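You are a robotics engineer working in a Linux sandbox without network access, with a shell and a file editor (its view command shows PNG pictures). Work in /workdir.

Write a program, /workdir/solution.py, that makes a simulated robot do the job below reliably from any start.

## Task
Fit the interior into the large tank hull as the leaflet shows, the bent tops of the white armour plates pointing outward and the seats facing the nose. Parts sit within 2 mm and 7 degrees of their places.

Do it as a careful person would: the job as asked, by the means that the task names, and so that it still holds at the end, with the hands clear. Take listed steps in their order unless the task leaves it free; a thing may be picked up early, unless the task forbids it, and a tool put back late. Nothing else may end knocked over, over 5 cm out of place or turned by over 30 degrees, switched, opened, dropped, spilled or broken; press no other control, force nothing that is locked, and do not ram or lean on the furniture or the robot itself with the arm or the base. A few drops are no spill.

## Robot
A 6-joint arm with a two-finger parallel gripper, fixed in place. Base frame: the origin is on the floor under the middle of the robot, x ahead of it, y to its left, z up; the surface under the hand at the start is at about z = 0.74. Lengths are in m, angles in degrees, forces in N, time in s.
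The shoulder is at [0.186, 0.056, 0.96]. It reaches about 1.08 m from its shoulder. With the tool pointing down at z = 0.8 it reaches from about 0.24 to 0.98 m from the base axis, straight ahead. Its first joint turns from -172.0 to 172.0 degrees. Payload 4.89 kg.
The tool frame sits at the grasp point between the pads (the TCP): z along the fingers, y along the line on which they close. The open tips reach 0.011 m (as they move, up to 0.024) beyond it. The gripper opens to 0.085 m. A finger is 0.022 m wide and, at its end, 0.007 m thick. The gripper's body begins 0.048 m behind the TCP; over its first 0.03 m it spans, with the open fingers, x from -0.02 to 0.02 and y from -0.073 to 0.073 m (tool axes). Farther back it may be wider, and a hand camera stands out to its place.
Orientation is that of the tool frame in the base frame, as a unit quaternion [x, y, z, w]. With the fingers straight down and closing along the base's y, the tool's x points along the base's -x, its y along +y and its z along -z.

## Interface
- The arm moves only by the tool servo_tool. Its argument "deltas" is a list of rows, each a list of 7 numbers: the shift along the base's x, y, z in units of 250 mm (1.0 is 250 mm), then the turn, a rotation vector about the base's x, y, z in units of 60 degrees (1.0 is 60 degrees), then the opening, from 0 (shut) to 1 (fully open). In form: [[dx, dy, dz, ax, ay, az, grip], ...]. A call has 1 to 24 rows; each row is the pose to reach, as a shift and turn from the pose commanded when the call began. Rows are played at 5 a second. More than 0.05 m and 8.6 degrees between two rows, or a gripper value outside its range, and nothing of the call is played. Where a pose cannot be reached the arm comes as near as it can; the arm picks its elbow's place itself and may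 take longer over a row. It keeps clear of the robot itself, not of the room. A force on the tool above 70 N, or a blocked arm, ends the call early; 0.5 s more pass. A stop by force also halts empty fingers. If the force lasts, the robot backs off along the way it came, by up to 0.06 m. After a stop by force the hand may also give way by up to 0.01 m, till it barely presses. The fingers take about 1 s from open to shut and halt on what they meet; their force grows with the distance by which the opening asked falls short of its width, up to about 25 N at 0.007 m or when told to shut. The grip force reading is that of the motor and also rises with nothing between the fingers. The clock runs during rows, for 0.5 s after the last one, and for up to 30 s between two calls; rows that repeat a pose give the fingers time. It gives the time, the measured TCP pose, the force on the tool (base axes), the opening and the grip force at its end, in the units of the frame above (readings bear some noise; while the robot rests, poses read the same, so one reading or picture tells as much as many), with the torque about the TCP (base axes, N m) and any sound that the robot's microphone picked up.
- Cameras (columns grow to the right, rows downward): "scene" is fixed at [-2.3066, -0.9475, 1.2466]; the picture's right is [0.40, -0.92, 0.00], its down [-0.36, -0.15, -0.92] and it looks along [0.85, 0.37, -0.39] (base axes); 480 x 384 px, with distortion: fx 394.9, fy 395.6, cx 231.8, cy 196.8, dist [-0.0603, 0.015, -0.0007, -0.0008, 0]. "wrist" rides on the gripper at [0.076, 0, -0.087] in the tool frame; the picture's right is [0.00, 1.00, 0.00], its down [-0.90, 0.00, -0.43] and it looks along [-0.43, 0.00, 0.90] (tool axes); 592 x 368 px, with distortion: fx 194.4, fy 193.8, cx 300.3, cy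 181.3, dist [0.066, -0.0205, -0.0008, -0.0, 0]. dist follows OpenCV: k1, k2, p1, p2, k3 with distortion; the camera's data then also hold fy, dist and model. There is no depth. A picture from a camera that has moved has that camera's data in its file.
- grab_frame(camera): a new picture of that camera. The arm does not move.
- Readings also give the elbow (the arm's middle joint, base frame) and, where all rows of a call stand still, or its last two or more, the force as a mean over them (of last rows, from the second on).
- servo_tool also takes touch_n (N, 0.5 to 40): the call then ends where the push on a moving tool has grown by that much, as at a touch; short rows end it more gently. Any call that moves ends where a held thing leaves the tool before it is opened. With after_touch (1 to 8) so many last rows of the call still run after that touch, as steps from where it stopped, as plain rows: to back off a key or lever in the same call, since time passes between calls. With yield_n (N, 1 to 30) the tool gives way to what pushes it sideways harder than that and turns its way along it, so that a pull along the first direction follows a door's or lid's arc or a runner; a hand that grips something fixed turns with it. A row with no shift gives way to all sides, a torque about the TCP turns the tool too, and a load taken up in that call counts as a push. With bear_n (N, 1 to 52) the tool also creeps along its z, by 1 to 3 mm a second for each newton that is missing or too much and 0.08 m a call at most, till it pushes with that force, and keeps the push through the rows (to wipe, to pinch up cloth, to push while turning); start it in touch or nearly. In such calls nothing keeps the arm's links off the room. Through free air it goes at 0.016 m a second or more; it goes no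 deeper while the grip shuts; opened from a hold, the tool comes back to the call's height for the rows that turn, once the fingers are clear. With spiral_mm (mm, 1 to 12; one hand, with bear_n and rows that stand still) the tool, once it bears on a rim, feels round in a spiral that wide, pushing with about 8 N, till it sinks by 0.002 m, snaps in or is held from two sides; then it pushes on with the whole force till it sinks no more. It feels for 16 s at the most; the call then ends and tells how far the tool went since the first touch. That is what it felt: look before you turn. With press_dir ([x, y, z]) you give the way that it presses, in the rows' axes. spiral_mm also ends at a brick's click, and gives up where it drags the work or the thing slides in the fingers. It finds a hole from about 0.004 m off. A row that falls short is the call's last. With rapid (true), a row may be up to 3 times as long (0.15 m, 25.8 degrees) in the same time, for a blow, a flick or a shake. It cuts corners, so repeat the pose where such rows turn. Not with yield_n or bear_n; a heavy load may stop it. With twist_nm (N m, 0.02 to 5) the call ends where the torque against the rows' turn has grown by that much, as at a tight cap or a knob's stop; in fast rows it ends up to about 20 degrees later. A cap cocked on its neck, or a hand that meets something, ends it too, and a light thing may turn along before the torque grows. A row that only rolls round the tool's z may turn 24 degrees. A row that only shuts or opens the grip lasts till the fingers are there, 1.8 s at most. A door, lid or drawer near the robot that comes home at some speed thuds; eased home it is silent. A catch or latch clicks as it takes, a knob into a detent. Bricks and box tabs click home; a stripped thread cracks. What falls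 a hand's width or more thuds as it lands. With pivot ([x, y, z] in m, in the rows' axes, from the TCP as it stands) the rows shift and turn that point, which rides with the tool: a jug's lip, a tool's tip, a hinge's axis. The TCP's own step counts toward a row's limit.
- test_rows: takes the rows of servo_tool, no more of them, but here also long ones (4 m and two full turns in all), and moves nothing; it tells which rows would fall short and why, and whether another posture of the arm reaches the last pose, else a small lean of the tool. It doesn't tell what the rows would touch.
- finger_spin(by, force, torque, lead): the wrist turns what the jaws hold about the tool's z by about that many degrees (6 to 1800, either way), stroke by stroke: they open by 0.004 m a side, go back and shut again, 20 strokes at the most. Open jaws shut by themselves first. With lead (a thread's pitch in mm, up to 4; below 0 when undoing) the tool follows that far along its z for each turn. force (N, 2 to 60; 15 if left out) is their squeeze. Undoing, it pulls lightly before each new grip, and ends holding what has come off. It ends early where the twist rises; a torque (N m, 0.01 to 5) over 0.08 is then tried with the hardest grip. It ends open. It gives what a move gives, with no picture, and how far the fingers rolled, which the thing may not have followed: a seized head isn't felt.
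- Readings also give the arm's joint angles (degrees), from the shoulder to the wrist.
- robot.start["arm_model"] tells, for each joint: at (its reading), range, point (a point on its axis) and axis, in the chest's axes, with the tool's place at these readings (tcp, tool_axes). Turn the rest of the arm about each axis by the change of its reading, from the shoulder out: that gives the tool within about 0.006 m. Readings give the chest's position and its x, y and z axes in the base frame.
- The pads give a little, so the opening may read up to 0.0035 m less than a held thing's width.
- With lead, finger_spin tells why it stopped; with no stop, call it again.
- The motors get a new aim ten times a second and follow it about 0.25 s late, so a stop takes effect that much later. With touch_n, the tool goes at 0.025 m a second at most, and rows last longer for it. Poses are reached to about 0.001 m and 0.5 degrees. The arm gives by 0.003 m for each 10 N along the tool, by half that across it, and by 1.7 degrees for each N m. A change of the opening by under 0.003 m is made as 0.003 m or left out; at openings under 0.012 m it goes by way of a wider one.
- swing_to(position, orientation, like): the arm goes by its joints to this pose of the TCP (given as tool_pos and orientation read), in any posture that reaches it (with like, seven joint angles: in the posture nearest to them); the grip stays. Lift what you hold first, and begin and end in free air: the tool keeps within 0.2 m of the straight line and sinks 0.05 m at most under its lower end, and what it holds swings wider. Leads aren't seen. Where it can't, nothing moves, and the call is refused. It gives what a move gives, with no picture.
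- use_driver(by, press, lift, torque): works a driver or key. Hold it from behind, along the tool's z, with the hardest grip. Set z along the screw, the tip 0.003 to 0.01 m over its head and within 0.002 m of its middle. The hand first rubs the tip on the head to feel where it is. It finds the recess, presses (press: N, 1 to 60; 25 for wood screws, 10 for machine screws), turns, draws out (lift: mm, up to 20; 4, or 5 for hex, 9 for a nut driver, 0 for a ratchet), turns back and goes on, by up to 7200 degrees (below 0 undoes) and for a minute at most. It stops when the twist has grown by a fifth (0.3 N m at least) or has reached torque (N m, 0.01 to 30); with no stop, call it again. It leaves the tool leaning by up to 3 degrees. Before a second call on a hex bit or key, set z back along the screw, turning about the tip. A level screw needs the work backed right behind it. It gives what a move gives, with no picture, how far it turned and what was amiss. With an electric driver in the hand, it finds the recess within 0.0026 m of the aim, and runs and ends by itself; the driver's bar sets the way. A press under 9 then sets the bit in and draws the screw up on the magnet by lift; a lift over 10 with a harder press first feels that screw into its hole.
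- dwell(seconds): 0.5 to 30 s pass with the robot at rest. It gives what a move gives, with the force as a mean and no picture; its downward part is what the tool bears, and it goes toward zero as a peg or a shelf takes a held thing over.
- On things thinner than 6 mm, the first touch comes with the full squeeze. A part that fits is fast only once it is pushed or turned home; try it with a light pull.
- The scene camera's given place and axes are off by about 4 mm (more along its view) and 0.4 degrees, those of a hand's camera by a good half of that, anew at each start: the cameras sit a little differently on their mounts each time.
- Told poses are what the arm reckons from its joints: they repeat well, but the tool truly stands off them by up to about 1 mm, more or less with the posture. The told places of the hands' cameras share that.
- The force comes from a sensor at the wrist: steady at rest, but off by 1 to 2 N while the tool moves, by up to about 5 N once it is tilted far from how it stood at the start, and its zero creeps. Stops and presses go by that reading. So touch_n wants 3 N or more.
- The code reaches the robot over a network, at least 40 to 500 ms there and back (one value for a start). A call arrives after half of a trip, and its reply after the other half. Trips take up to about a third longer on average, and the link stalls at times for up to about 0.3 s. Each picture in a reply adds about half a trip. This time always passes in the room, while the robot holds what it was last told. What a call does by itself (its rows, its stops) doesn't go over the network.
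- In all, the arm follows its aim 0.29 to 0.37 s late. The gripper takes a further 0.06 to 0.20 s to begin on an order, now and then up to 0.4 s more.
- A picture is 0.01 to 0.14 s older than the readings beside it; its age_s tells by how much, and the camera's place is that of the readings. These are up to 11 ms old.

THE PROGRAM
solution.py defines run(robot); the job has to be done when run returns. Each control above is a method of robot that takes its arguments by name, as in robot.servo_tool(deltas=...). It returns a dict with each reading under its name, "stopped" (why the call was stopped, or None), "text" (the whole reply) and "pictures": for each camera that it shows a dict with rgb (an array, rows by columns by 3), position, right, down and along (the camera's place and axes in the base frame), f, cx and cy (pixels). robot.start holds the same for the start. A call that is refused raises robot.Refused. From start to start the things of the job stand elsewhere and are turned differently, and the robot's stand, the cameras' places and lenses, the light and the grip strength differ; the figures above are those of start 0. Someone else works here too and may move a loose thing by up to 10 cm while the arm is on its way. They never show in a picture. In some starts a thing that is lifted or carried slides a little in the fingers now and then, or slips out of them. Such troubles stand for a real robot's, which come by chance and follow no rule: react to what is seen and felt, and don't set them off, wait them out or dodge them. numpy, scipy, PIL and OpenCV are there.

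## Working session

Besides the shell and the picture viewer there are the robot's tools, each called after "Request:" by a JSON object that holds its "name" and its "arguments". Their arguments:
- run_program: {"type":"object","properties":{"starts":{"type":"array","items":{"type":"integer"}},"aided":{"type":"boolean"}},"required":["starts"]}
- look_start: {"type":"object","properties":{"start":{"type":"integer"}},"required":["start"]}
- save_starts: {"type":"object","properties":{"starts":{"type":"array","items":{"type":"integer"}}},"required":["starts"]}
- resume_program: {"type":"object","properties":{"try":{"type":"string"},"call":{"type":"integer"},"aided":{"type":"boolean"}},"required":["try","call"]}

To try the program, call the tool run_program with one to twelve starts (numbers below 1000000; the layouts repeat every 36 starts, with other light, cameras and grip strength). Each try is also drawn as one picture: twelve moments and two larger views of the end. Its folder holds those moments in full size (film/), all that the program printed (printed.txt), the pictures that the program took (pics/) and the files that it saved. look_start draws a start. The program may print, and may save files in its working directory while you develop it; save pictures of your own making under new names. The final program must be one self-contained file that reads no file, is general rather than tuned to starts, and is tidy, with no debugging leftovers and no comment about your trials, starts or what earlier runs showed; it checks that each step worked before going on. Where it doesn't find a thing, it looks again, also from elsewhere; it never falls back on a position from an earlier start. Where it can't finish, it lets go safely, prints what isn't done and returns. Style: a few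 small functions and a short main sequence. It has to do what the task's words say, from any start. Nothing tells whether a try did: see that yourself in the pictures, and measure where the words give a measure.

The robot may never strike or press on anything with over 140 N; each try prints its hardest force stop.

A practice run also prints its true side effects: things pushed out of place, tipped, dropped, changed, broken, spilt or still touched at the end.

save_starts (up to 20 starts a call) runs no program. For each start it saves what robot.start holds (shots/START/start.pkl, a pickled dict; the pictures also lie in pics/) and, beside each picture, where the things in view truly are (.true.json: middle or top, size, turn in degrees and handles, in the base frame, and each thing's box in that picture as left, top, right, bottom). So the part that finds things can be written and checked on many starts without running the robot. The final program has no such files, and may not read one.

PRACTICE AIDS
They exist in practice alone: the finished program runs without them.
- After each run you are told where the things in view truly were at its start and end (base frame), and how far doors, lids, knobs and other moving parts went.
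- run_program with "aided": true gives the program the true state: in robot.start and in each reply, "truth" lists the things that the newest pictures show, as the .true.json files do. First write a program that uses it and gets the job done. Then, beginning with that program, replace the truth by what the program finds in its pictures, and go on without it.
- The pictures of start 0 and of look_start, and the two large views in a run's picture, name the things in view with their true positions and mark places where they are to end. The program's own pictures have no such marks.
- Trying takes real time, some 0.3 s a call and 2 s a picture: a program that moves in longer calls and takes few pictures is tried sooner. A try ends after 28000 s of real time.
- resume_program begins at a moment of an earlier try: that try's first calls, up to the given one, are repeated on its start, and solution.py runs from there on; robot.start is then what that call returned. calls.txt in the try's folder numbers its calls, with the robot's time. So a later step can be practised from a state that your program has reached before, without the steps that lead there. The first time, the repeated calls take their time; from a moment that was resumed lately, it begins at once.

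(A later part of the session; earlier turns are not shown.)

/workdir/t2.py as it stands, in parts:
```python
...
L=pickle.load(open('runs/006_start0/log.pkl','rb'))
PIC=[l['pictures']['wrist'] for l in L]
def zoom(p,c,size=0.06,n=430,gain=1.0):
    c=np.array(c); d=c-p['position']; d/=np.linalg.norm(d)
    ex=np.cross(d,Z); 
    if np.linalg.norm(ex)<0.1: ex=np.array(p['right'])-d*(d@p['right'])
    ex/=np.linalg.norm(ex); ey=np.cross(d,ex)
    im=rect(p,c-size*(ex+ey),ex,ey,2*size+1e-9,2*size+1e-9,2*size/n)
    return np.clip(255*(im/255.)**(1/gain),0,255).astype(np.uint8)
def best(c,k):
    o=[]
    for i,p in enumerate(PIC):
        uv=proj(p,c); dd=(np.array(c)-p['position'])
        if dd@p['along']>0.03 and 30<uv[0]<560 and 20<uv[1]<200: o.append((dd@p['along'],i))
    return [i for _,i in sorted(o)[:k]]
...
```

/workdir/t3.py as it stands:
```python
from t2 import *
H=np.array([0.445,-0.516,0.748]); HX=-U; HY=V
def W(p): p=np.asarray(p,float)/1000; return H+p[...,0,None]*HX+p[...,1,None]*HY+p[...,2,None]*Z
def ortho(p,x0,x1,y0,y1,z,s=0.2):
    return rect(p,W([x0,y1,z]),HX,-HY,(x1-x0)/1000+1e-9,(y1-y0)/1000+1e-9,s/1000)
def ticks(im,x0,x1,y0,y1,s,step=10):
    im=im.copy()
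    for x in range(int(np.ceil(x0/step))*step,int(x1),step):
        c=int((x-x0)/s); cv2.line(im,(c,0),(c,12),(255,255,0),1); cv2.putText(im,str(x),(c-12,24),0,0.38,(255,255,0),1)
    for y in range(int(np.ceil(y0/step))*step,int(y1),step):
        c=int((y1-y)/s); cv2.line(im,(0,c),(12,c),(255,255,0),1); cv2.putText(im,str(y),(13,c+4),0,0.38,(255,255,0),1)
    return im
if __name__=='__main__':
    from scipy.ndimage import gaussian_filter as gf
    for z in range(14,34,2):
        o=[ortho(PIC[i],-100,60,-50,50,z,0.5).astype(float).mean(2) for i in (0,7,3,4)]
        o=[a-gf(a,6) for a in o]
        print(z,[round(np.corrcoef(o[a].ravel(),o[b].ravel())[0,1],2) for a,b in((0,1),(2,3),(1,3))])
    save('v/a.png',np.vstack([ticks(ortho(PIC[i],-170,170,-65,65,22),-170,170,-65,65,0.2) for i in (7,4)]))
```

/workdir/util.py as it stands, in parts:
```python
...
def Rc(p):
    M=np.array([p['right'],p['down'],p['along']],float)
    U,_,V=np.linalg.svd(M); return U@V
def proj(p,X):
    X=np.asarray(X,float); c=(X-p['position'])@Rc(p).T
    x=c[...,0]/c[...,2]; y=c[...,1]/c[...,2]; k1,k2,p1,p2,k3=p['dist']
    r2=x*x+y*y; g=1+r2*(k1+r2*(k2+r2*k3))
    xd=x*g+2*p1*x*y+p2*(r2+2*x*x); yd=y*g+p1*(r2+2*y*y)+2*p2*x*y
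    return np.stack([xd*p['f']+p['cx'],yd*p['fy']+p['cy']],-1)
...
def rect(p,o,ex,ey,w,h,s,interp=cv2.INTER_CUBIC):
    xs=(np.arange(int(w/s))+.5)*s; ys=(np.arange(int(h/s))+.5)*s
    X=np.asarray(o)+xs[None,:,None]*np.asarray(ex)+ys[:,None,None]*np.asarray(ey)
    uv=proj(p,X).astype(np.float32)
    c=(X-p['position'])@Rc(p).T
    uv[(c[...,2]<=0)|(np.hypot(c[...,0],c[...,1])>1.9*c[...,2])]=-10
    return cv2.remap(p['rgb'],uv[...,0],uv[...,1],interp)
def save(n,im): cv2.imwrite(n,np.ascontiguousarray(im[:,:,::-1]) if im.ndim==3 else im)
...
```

View /workdir/v/a.png

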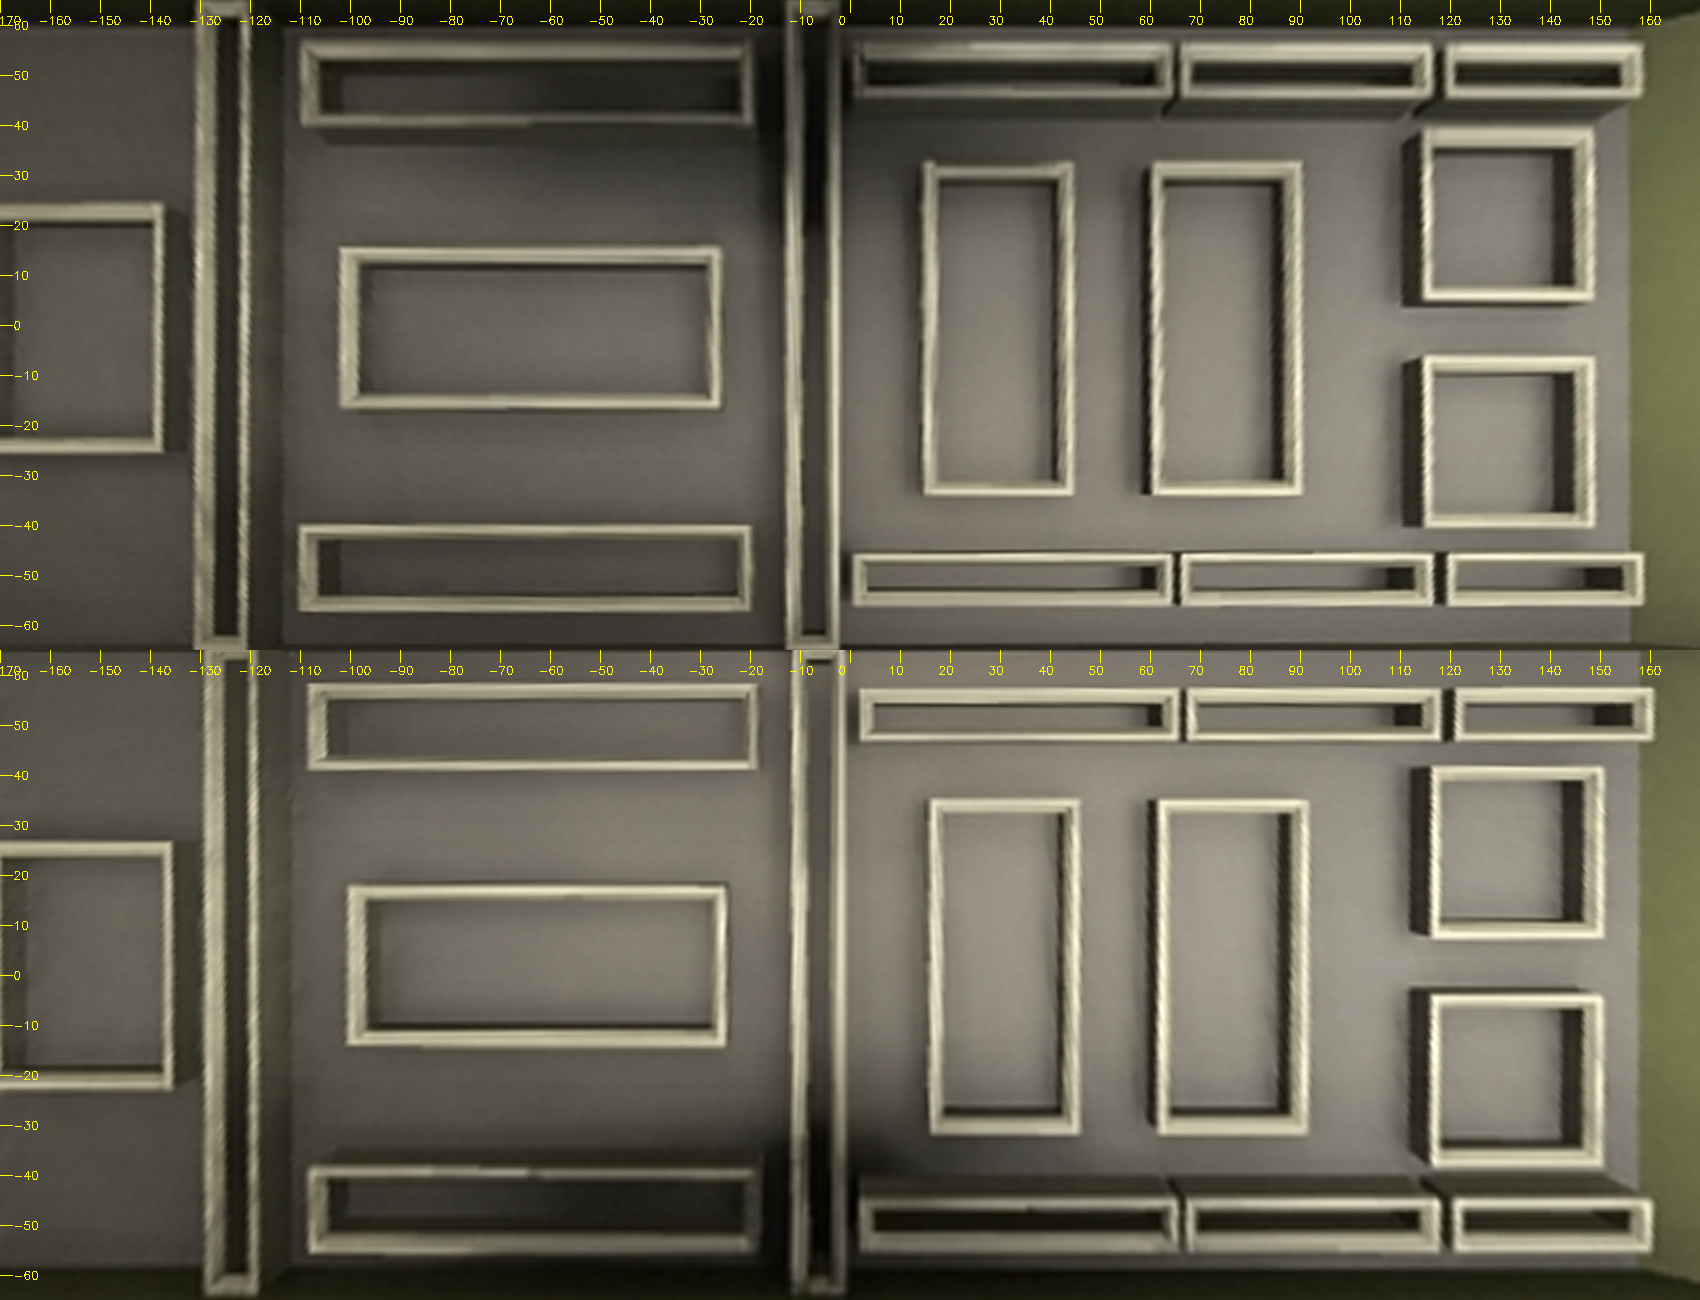

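```bash
cd /workdir; cat > ba.py <<'EOF'
from t3 import *
from scipy.optimize import least_squares
from scipy.ndimage import map_coordinates as mc
names=['gear','fan','engine','rad','ebulk','l1','l2','seat','long','med','short']
S=np.array([[-153,0,17,24,23],[-120,0,5,60,27],[-63,0,38,16,23],[-62,47,43.5,8,27],[-6,0,5,60,27],[30,0,15,33,23],[75,0,15,33,23],[131,22.5,17,17,23],[32,49,30.5,5,28],[88,49,24.5,5,28],[134,49,19,5,28]],float)
views=list(range(12))
def cam(i,x):
    p=dict(PIC[i]); Rt=Rot.from_quat(L[i]['orientation']).as_matrix()
    R=Rc(p); p['position']=p['position']+Rt@x[:3]/1000
    dR=Rot.from_rotvec(Rt@x[3:6]/200).as_matrix(); R=R@dR.T
    p['right'],p['down'],p['along']=R; return p
T=[]
for k,s in enumerate(S):
    for sg in ((1,-1) if s[1] else (1,)):
        for ax in (0,1):
            for sd in (1,-1):
                n=max(int(s[3-ax]/2),1)
                for t in np.linspace(-1,1,n+2)[1:-1]*0.9: T.append((k,sg,ax,sd,t))
T=np.array(T); k=T[:,0].astype(int); ax=T[:,2].astype(int)
def pts(x):
    s=x[10:10+55].reshape(11,5)[k].copy(); s[S[k,1]==0,1]=0
    P=np.c_[s[:,0]+s[:,2]*np.where(ax==0,T[:,3],T[:,4]),s[:,1]*T[:,1]+s[:,3]*np.where(ax==1,T[:,3],T[:,4]),s[:,4]]
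    a=x[7]/200; P[:,:2]=P[:,:2]@np.array([[np.cos(a),np.sin(a)],[-np.sin(a),np.cos(a)]]); P[:,1]+=x[6]
    return P
x=np.r_[np.zeros(10),S.ravel(),np.zeros(36)]
G=[cv2.GaussianBlur(PIC[i]['rgb'].astype(np.float32).mean(2),(0,0),0.5) for i in views]
for it,rad in enumerate((4,3,3,2,1.5,1,1)):
    P=pts(x); obs=[]
    for i in views:
        c=cam(i,x); off=x[65+3*i:68+3*i]; uv=proj(c,W(P+off)); tg=proj(c,W(P+off+np.eye(3)[1-ax]*.1))-uv; o=proj(c,W(P+off+np.eye(3)[ax]*T[:,3:4]*.1))-uv
        n=np.c_[tg[:,1],-tg[:,0]]; n/=np.linalg.norm(n,axis=1)[:,None]; n*=np.sign((n*o).sum(1))[:,None]
        ss=np.arange(-rad-.5,rad+.51,.1); q=uv[:,None]+n[:,None]*ss[None,:,None]
        pr=mc(G[i],[q[...,1],q[...,0]],order=3); g=pr[:,:-10]-pr[:,10:]; j=g.argmax(1)
        ok=(j>0)&(j<g.shape[1]-1)&(g.max(1)>12)&(uv[:,1]<205)&(uv[:,1]>4)&(uv[:,0]>4)&(uv[:,0]<588)
        obs.append((ok,n[ok],(uv+n*(ss[j+5])[:,None])[ok]))
    def res(x):
        P=pts(x); r=[((proj(cam(i,x),W(P[ok]+x[65+3*i:68+3*i]))-q)*n).sum(1)+x[8] for i,(ok,n,q) in enumerate(obs)]
        return np.concatenate(r+[x[65:]*2,x[:6]*0.05,[x[9]],x[10:65].reshape(11,5)[S[:,1]==0,1]])
    f=least_squares(res,x,loss='soft_l1',f_scale=0.2,max_nfev=8); x=f.x
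    print(it,len(f.fun),np.median(np.abs(f.fun)).round(3),x[:9].round(2))
for n,s in zip(names,x[10:65].reshape(11,5)): print(n,s.round(2))
print(x[65:].reshape(-1,3).round(2))
np.save('cal0.npy',x[:8])
for i in (0,4,7):
    p=PIC[i]; Rt=Rot.from_quat(L[i]['orientation']).as_matrix(); print((p['position']-L[i]['tool_pos'])@Rt,(Rc(p)@Rt).round(4).tolist())
EOF
time python3 ba.py
```

```text
Traceback (most recent call last):
  File "/workdir/ba.py", line 30, in <module>
    c=cam(i,x); off=x[65+3*i:68+3*i]; uv=proj(c,W(P+off)); tg=proj(c,W(P+off+np.eye(3)[1-ax]*.1))-uv; o=proj(c,W(P+off+np.eye(3)[ax]*T[:,3:4]*.1))-uv
  File "/workdir/ba.py", line 8, in cam
    p=dict(PIC[i]); Rt=Rot.from_quat(L[i]['orientation']).as_matrix()
                                     ~~~~^^^^^^^^^^^^^^^
KeyError: 'orientation'

real	0m1.053s
user	0m0.918s
sys	0m0.154s
```

```bash
cd /workdir; sed -i "s/p=dict(PIC\[i\]); Rt=Rot.from_quat(L\[i\]\['orientation'\]).as_matrix()/p=dict(PIC[i]); Rt=Rc(p).T/; /^for i in (0,4,7)/,\$d" ba.py; time python3 ba.py; python3 -c "
from util import *
for i in range(0,36,3):
    s=pickle.load(open('shots/%d/start.pkl'%i,'rb')); p=s['pictures']['wrist']; Rt=Rot.from_quat(s['orientation']).as_matrix()
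    print(((p['position']-s['tool_pos'])@Rt).round(4),(Rc(p)@Rt)[2].round(3),(Rc(p)@Rt)[0].round(3),p['f'],p['cx'],p['cy'],p['dist'],p['rgb'].shape)
L=pickle.load(open('runs/006_start0/log.pkl','rb')); print(L[0].keys(),L[0]['text'])
"
```

```text
0 4026 0.347 [-0.31  0.76  0.34 -0.7  -0.26 -0.11  0.47 -0.08  0.14]
1 4181 0.171 [-0.18  0.8   0.47 -0.76 -0.47 -0.11  0.56 -0.11  0.17]
2 4194 0.139 [-0.03  0.85  0.21 -0.74 -0.68 -0.16  0.59 -0.14  0.31]
3 4092 0.121 [-0.05  1.    0.02 -0.73 -0.65 -0.1   0.62 -0.16  0.27]
4 4060 0.126 [-0.08  0.4   0.91 -0.67 -0.64 -0.08  0.61 -0.18  0.23]
5 4018 0.124 [-0.08  0.09  1.42 -0.63 -0.64 -0.07  0.62 -0.18  0.23]
6 4013 0.122 [-0.09  0.07  1.39 -0.64 -0.63 -0.07  0.62 -0.18  0.22]
gear [-142.37    0.      6.58   24.58   21.08]
fan [-119.91    0.      4.95   59.41   25.97]
engine [-62.6    0.    37.62  15.83  21.1 ]
rad [-62.63  47.8   44.16   8.27  23.19]
ebulk [-6.21  0.    5.03 59.39 24.99]
l1 [30.67  0.   14.82 33.26 21.18]
l2 [76.62  0.   14.84 33.43 19.83]
seat [132.71  22.8   17.    16.95  20.97]
long [32.89 50.03 31.07  5.01 24.06]
med [90.6  50.03 24.63  5.01 23.98]
short [137.23  50.03  19.13   5.01  24.02]
[[ 0.28  0.04 -0.19]
 [-0.54  0.04  0.03]
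 [ 0.93  0.09 -0.02]
 [ 0.07 -0.19 -0.2 ]
 [-0.49 -0.02  0.31]
 [-0.07  0.01 -0.1 ]
 [-0.56 -0.03  0.08]
 [-0.42 -0.11  0.43]
 [ 0.86  0.03 -0.18]
 [ 1.17  0.04  0.15]
 [-3.04 -0.08  0.03]
 [ 1.07  0.07 -0.04]]
[ 0.0752 -0.0001 -0.0861] [-0.43  -0.001  0.903] [-0.002  1.    -0.   ] 194.4 300.3 181.3 [ 0.066  -0.0205 -0.0008 -0.      0.    ] (368, 592, 3)
[ 0.0753  0.     -0.0863] [-0.43  -0.     0.903] [0. 1. 0.] 194.4 300.3 181.3 [ 0.066  -0.0205 -0.0008 -0.      0.    ] (368, 592, 3)
[ 0.076   0.0001 -0.086 ] [-0.43   0.001  0.903] [-0.001  1.    -0.002] 194.4 300.3 181.3 [ 0.066  -0.0205 -0.0008 -0.      0.    ] (368, 592, 3)
[ 0.0759  0.0002 -0.086 ] [-0.431 -0.     0.902] [-0.  1.  0.] 194.4 300.3 181.3 [ 0.066  -0.0205 -0.0008 -0.      0.    ] (368, 592, 3)
[ 0.0754 -0.     -0.0861] [-0.429  0.001  0.903] [-0.002  1.    -0.002] 194.4 300.3 181.3 [ 0.066  -0.0205 -0.0008 -0.      0.    ] (368, 592, 3)
[ 0.0757  0.0005 -0.0864] [-0.43  -0.002  0.903] [-0.002  1.     0.002] 194.4 300.3 181.3 [ 0.066  -0.0205 -0.0008 -0.      0.    ] (368, 592, 3)
[ 0.0754  0.0003 -0.086 ] [-0.43   0.     0.903] [-0.  1. -0.] 194.4 300.3 181.3 [ 0.066  -0.0205 -0.0008 -0.      0.    ] (368, 592, 3)
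[ 0.076  -0.0004 -0.0862] [-0.431  0.001  0.902] [ 0.002  1.    -0.001] 194.4 300.3 181.3 [ 0.066  -0.0205 -0.0008 -0.      0.    ] (368, 592, 3)
[ 0.0755 -0.0003 -0.086 ] [-0.431 -0.     0.902] [-0.001  1.    -0.   ] 194.4 300.3 181.3 [ 0.066  -0.0205 -0.0008 -0.      0.    ] (368, 592, 3)
[ 0.0756  0.0002 -0.0862] [-0.43   0.001  0.903] [ 0.001  1.    -0.001] 194.4 300.3 181.3 [ 0.066  -0.0205 -0.0008 -0.      0.    ] (368, 592, 3)
[ 0.076  -0.0004 -0.0862] [-0.43  -0.003  0.903] [-0.     1.     0.003] 194.4 300.3 181.3 [ 0.066  -0.0205 -0.0008 -0.      0.    ] (368, 592, 3)
[ 0.0757  0.0001 -0.0861] [-0.43   0.     0.903] [-0.001  1.    -0.001] 194.4 300.3 181.3 [ 0.066  -0.0205 -0.0008 -0.      0.    ] (368, 592, 3)
dict_keys(['stopped', 'text', 'taken', 'truth', 'pictures', 'tag']) taken
real	0m9.995s
user	0m13.069s
sys	0m0.214s
```

```bash
cd /workdir; python3 - <<'EOF'
import re
s=open('ba.py').read()
s=s.replace("[[-153,0,17,24,23],[-120,0,5,60,27],[-63,0,38,16,23],[-62,47,43.5,8,27],[-6,0,5,60,27],[30,0,15,33,23],[75,0,15,33,23],[131,22.5,17,17,23],[32,49,30.5,5,28],[88,49,24.5,5,28],[134,49,19,5,28]]","[[-156,0,20,24.5,21],[-120,0,5,59.5,25],[-62.6,0,37.6,16,21],[-62.6,48,44,8.2,23],[-6.2,0,5,59.5,25],[30.6,0,15,33.3,21],[76.6,0,15,33.3,21],[132.7,22.8,17,17,21],[32.9,50,31,5,24],[90.6,50,24.6,5,24],[137.2,50,19,5,24]]")
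s=s.replace("x=np.r_[np.zeros(10),","x=np.r_[0,0.8,0.4,-0.7,-0.6,-0.1,0.6,-0.18,0.2,0,").replace("(4,3,3,2,1.5,1,1)","(2.5,2,2,1.5,1,1)")
s+='''
im=[]
for i in (1,0):
    o=ortho(cam(i,x),-200,0,-70,70,21,0.25); im.append(ticks(o,-200,0,-70,70,0.25))
save('v/a.png',np.hstack(im))
'''
open('ba.py','w').write(s)
EOF
python3 ba.py
```

```text
0 3998 0.14 [-0.06  0.45  0.93 -0.44 -0.64 -0.07  0.62 -0.15  0.25]
1 4113 0.121 [-0.1   0.23  0.9  -0.57 -0.63 -0.08  0.62 -0.17  0.2 ]
2 4097 0.111 [-0.1  -0.06  1.32 -0.62 -0.63 -0.07  0.62 -0.18  0.21]
3 4072 0.106 [-0.09 -0.1   1.28 -0.63 -0.64 -0.08  0.62 -0.18  0.2 ]
4 4044 0.104 [-0.1  -0.1   1.26 -0.62 -0.63 -0.07  0.62 -0.18  0.21]
5 4042 0.109 [-0.1  -0.09  1.27 -0.62 -0.63 -0.07  0.62 -0.18  0.21]
gear [-155.57    0.     19.21   24.73   20.19]
fan [-119.98    0.      5.     59.62   25.58]
engine [-62.68   0.    37.84  15.94  20.09]
rad [-62.73  48.11  44.57   8.33  22.17]
ebulk [-5.94  0.    5.08 59.71 24.48]
l1 [31.11 -0.   14.9  33.42 20.55]
l2 [77.36  0.   14.95 33.62 19.04]
seat [133.84  22.93  17.12  17.07  20.05]
long [33.39 50.34 31.29  5.05 23.12]
med [91.35 50.32 24.73  5.05 23.16]
short [138.53  50.36  19.31   5.06  23.  ]
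[[ 0.34  0.03 -0.16]
 [-0.66  0.03  0.03]
 [ 1.08  0.11 -0.04]
 [ 0.12 -0.18 -0.17]
 [-0.79 -0.02  0.27]
 [-0.33  0.01 -0.13]
 [-0.93 -0.03  0.1 ]
 [-0.71 -0.11  0.39]
 [ 0.35  0.03 -0.17]
 [ 0.26  0.04  0.16]
 [-0.09 -0.08  0.04]
 [ 0.51  0.06 -0.05]]
```

View /workdir/v/a.png

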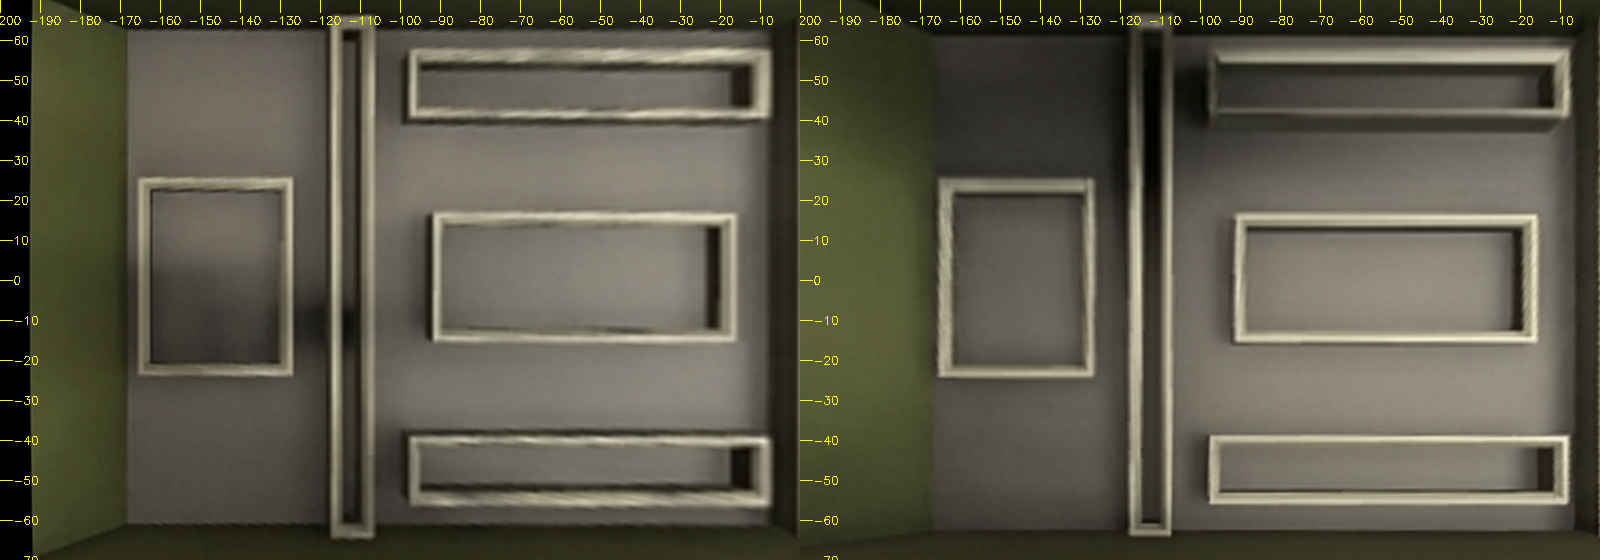

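```bash
cd /workdir; python3 -c "
from t3 import *
prev={}
for i,l in enumerate(L):
    for t in l['truth']:
        if 'hull' in t['name']:
            k=(t['centre'],t['yaw'])
            if prev.get(t['name'])!=k: print(i,t['name'],k,t['size']); prev[t['name']]=k
save('v/a.png',np.vstack([ticks(ortho(PIC[i],-200,0,-30,30,20,0.25),-200,0,-30,30,0.25) for i in (0,2,3,4,7)]))
"; head -30 runs/006_start0/calls.txt | tr '\n' ';'
```

```text
0 large tank hull ([0.445, -0.516, 0.783], -135.0) [0.38, 0.178, 0.07]
0 hull project board ([0.414, -0.484, 0.75], -135.0) [0.8, 0.3, 0.02]
0 hull leaflet ([0.56, -0.733, 0.873], -133.0) [0.42, 0.193, 0.265]
48 hull leaflet ([0.57, -0.735, 0.873], -132.0) [0.42, 0.193, 0.265]
1 0.9 s servo_tool;2 2.6 s swing_to;3 4.2 s swing_to;4 5.2 s swing_to;5 6.3 s dwell;6 6.4 s grab_frame;7 7.5 s swing_to;8 10.1 s swing_to;9 11.1 s swing_to;10 12.2 s dwell;11 12.4 s grab_frame;12 13.4 s swing_to;13 17.7 s swing_to;14 18.8 s swing_to;15 19.9 s dwell;16 20.0 s grab_frame;17 21.1 s swing_to;18 27.2 s swing_to;19 28.2 s swing_to;20 29.4 s dwell;21 29.5 s grab_frame;22 30.6 s swing_to;23 32.5 s swing_to;24 34.4 s swing_to;25 35.5 s dwell;26 35.7 s grab_frame;27 36.8 s swing_to;28 42.8 s swing_to;29 43.9 s swing_to;30 45.0 s dwell;
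```

View /workdir/v/a.png

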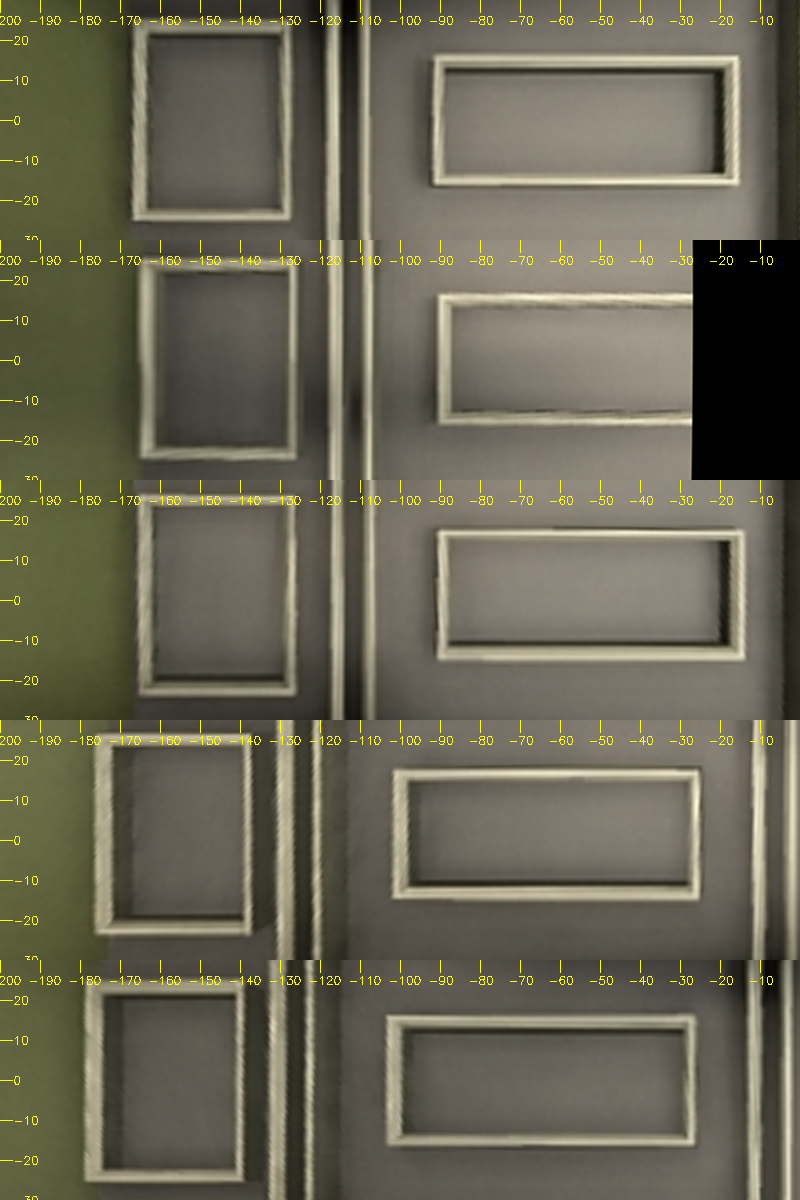

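```bash
cd /workdir; python3 - <<'EOF'
s=open('ba.py').read()
s=s.replace("views=list(range(12))","""f=(185-36.5)/(185-20.)
S[:,:4]*=f; S[:,4]=185-(185-S[:,4])*f
views=list(range(12))""").replace("(2.5,2,2,1.5,1,1)","(4,3,2.5,2,2,1.5,1,1)")
s=s[:s.index("im=[]")]
open('ba.py','w').write(s)
EOF
python3 ba.py
```

```text
0 3552 0.631 [-0.07  1.22  1.1  -1.66 -0.65 -0.    0.69 -0.29  0.14]
1 3968 0.228 [-0.03  2.04  1.41 -1.45 -0.63 -0.04  0.63 -0.43  0.64]
2 4151 0.143 [-0.09  2.44  1.44 -1.29 -0.56 -0.05  0.54 -0.23  0.68]
3 4370 0.098 [-0.06  3.18  1.17 -0.74 -0.63 -0.04  0.58 -0.22  0.29]
4 4376 0.1 [-0.07  3.72  0.37 -0.75 -0.61 -0.09  0.57 -0.16  0.28]
5 4371 0.087 [-0.06  3.97 -0.43 -0.74 -0.61 -0.1   0.58 -0.15  0.28]
6 4348 0.092 [-0.07  3.    1.64 -0.74 -0.61 -0.09  0.58 -0.16  0.29]
7 4344 0.097 [-0.07  3.02  1.61 -0.73 -0.61 -0.09  0.58 -0.16  0.29]
gear [-142.98   -0.     17.58   22.54   35.09]
fan [-112.04    0.      4.57   54.63   38.08]
engine [-58.01  -0.    34.58  14.5   35.12]
rad [-58.05  43.93  40.59   7.55  37.12]
ebulk [-6.09 -0.    4.57 54.68 38.06]
l1 [27.88  0.   13.59 30.56 35.04]
l2 [69.86 -0.   13.61 30.52 35.04]
seat [121.79  20.97  15.58  15.53  35.05]
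long [29.87 45.96 28.56  4.56 38.03]
med [82.89 45.95 22.58  4.56 38.03]
short [125.81  45.96  17.56   4.57  37.99]
[[-0.03  0.03  0.01]
 [ 3.35  0.04  0.04]
 [ 0.03  0.08 -0.1 ]
 [-0.1  -0.14 -0.09]
 [-0.06 -0.02  0.09]
 [ 0.21  0.03 -0.09]
 [-0.08 -0.04  0.04]
 [-0.05 -0.09  0.24]
 [ 0.1   0.   -0.01]
 [-0.02  0.06  0.03]
 [-3.26 -0.09 -0.02]
 [ 0.21  0.09 -0.05]]
```

```bash
cd /workdir; python3 -c "
from util import *
o=[]
for i in range(36):
    s=pickle.load(open('shots/%d/start.pkl'%i,'rb')); p=s['pictures']['scene']; c=np.array(s['tool_pos'])+[0,0,0.12]
    d=c-p['position']; uv=proj(p,c)
    if 10<uv[1]<370: o.append((np.linalg.norm(d),i,p['f']/np.linalg.norm(d),np.degrees(np.arctan2(d[1],d[0]))))
o.sort(key=lambda a:-a[2]); print(np.round(o[:12],2))
ims=[]
for _,i,_,_ in o[:10]:
    s=pickle.load(open('shots/%d/start.pkl'%i,'rb')); p=s['pictures']['scene']; c=np.array(s['tool_pos'])+[0,0,0.12]
    d=c-p['position']; d/=np.linalg.norm(d); ex=np.cross(d,Z); ex/=np.linalg.norm(ex); ey=np.cross(d,ex)
    im=rect(p,c-0.16*(ex+ey),ex,ey,0.32001,0.32001,0.001); ims.append((255*(im/255.)**0.6).astype(np.uint8))
save('v/a.png',np.vstack([np.hstack(ims[:5]),np.hstack(ims[5:])]))
from t2 import *
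z=lambda idx,c,s,g=1.0:np.hstack([zoom(PIC[i],c,s,n=330,gain=g) for i in idx])
save('v/b.png',np.vstack([z((36,37,38,39,40),(0.009,-0.78,0.762),0.035,1.4),z((48,49,50,51,28),(0.235,-0.725,0.77),0.035,1.4),z((44,45,46,47,16),(0.697,-0.294,0.776),0.055,1.6),z((0,3,45,47,17),(0.636,-0.361,0.775),0.07,1.3),z((48,50,8,11,43),(0.29,-0.707,0.775),0.07,1.2)]))
"
```

```text
[[   1.34    1.    226.56 -127.5 ]
 [   1.41   20.    215.9  -108.75]
 [   1.55   14.    168.86  -90.36]
 [   2.93   24.    167.79    7.77]
 [   2.74   23.    156.75    5.96]
 [   2.9     5.    156.15   10.86]
 [   3.23    4.    149.68   13.54]
 [   3.3    35.    149.04   12.22]
 [   2.55    6.    148.37    0.43]
 [   2.57   18.    147.05    5.61]
 [   2.54   11.    145.     24.1 ]
 [   2.73    0.    144.58   13.07]]
```

View /workdir/v/a.png

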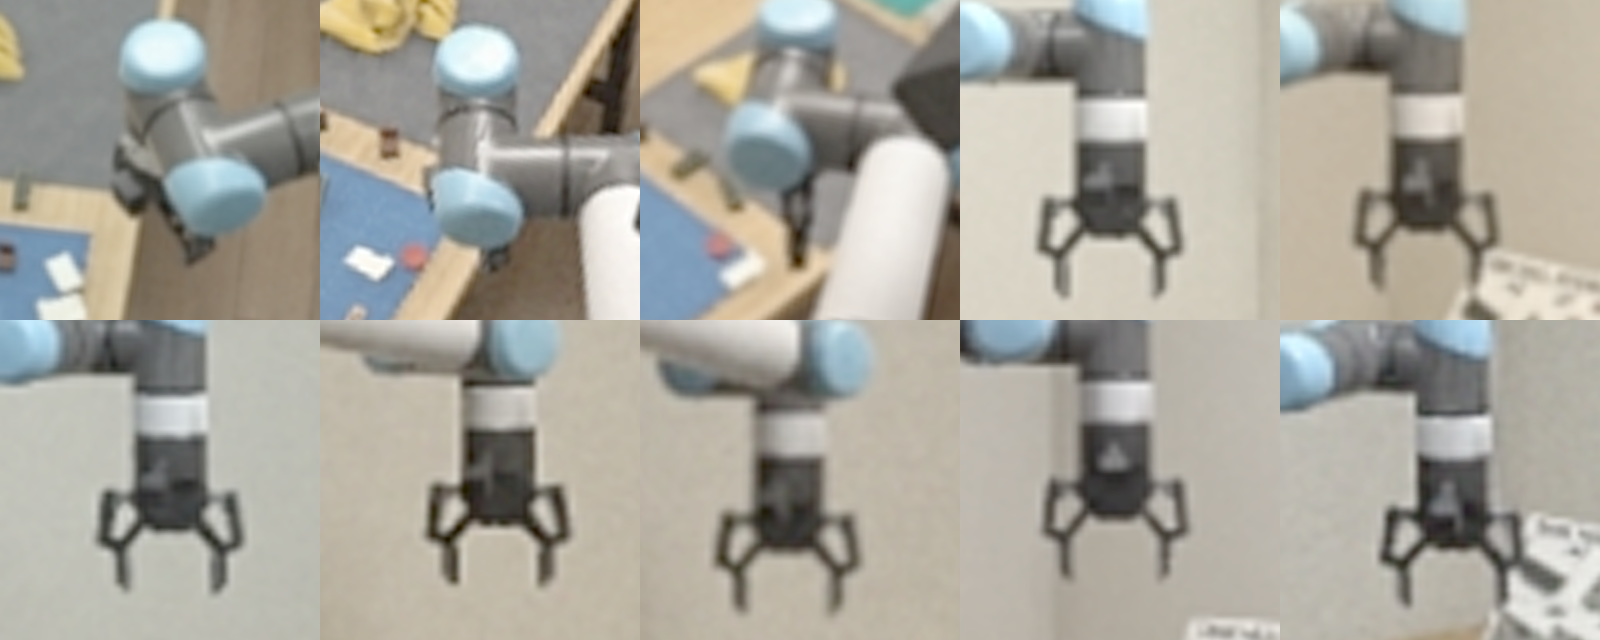

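View /workdir/v/b.png

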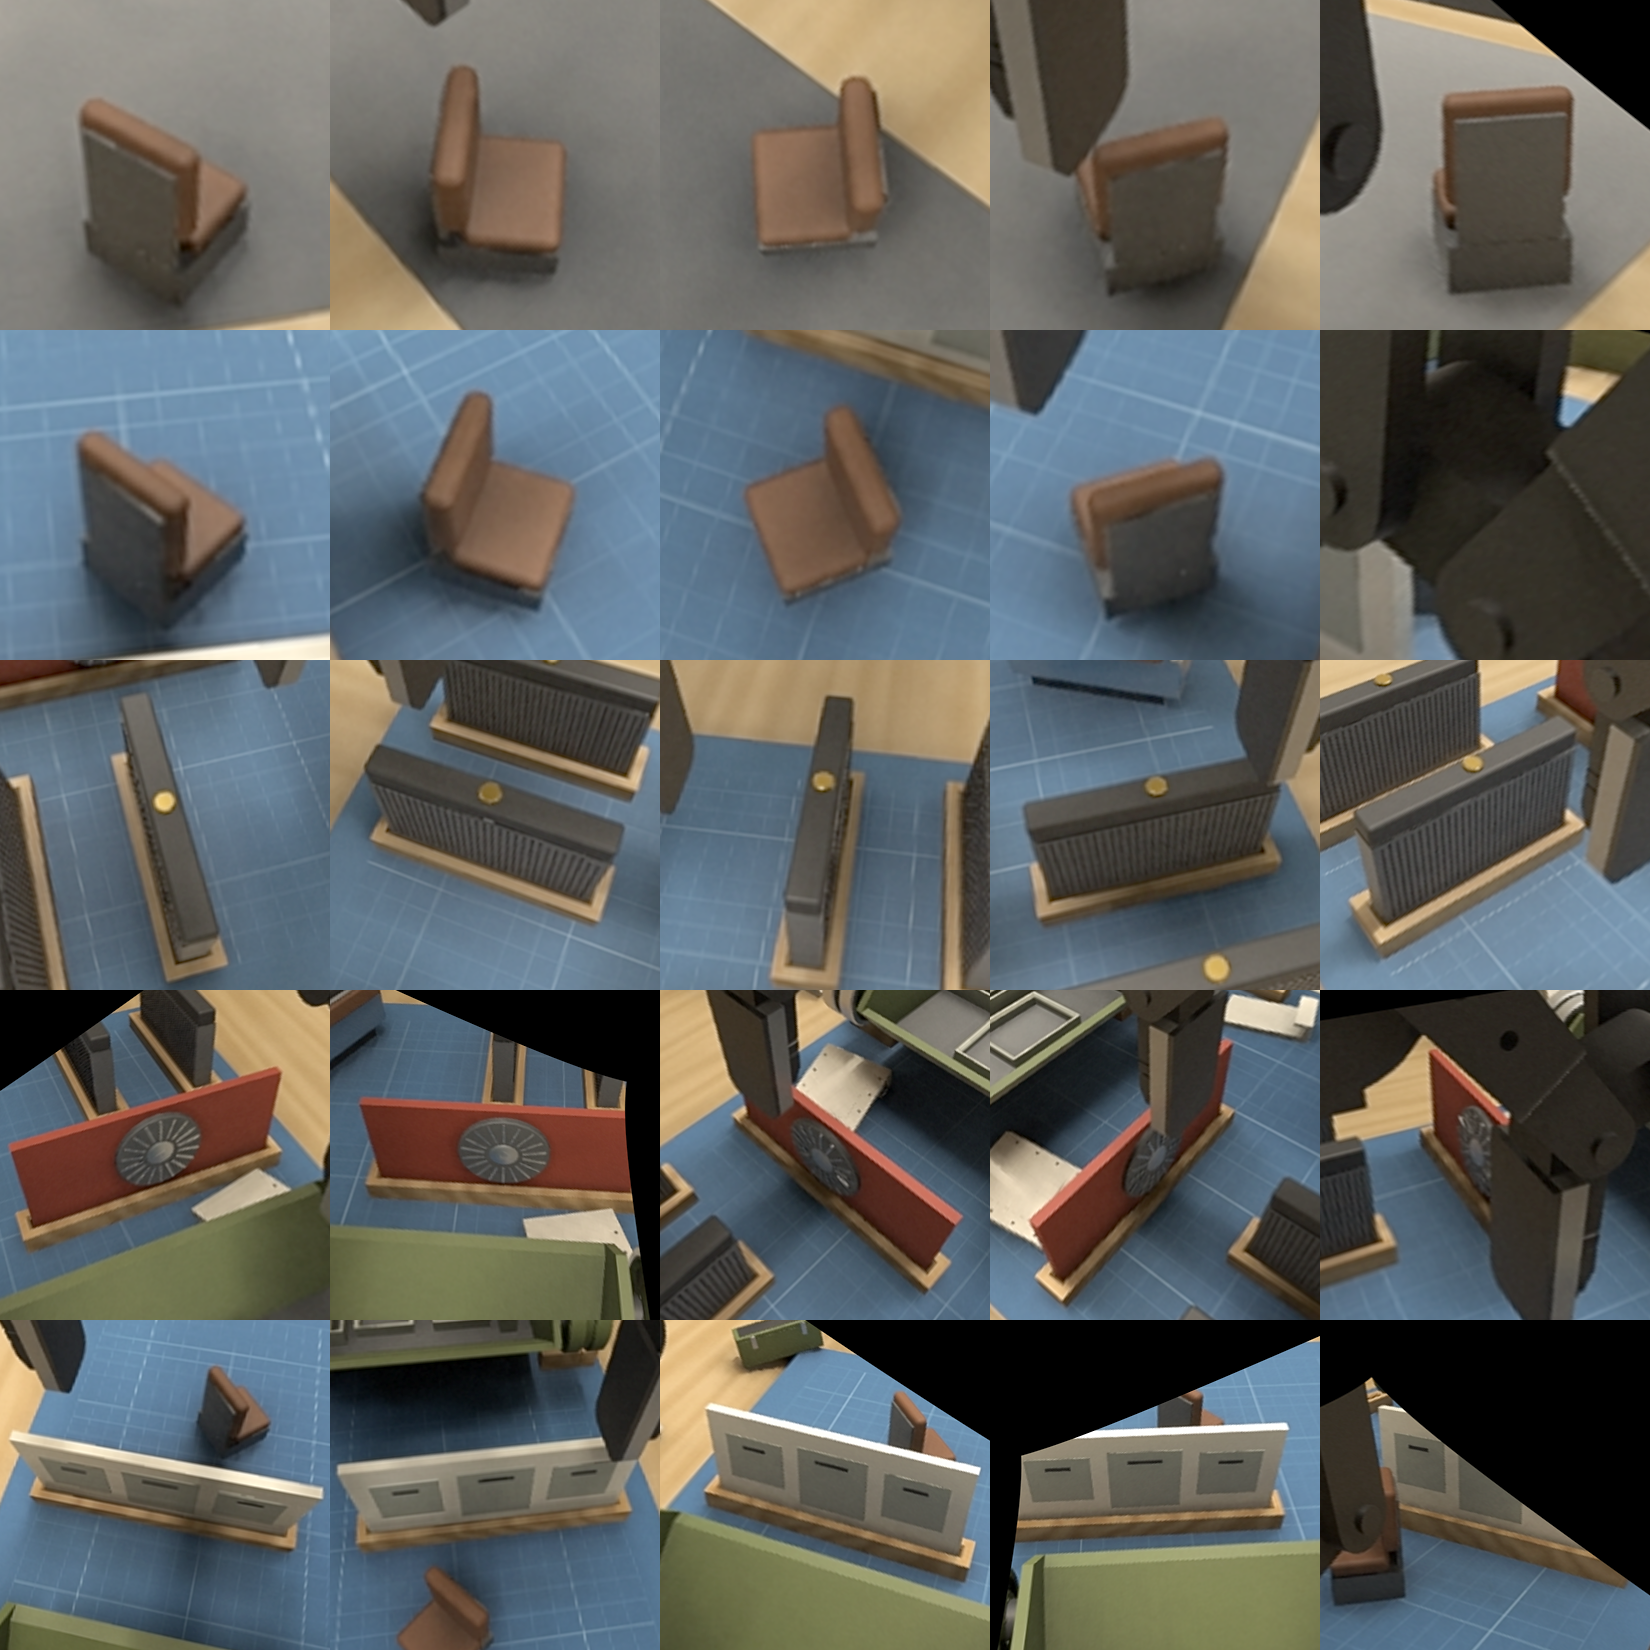

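```bash
cd /workdir; cat >> t3.py <<'EOF'
x0=np.load('cal0.npy')
def cam(i,x=x0):
    p=dict(PIC[i]); Rt=Rc(p).T
    R=Rc(p); p['position']=p['position']+Rt@x[:3]/1000
    dR=Rot.from_rotvec(Rt@x[3:6]/200).as_matrix(); R=R@dR.T
    p['right'],p['down'],p['along']=R; p['position']=p['position']-HY*x[6]/1000; return p
def mosaic(x0,x1,y0,y1,z,s,idx=range(52)):
    xs=x0+(np.arange(int((x1-x0)/s+1e-6))+.5)*s; ys=y1-(np.arange(int((y1-y0)/s+1e-6))+.5)*s
    G=W(np.stack(np.broadcast_arrays(xs[None],ys[:,None],float(z)),-1)); best=np.full(G.shape[:2],1e9); out=np.zeros(G.shape,np.uint8)
    for i in idx:
        p=cam(i); uv=proj(p,G); d=G-p['position']; c=np.hypot(d[...,0],d[...,1])/-d[...,2]
        c[(uv[...,0]<2)|(uv[...,0]>589)|(uv[...,1]<2)|(uv[...,1]>205)|(c>2)|(d@p['along']<0.05)]=1e10
        m=c<best; out[m]=ortho(p,x0,x1,y0,y1,z,s)[m]; best[m]=c[m]
    return out
EOF
python3 -c "
from t3 import *
a=ticks(mosaic(-250,200,-260,-60,10,0.25),-250,200,-260,-60,0.25,20)
b=np.hstack([ticks(mosaic(-420,-170,-70,130,10,0.25),-420,-170,-70,130,0.25,20),ticks(mosaic(150,350,-70,130,10,0.25),150,350,-70,130,0.25,20)])
save('v/a.png',np.vstack([a,b]))
"
```

```text
(no output)
```

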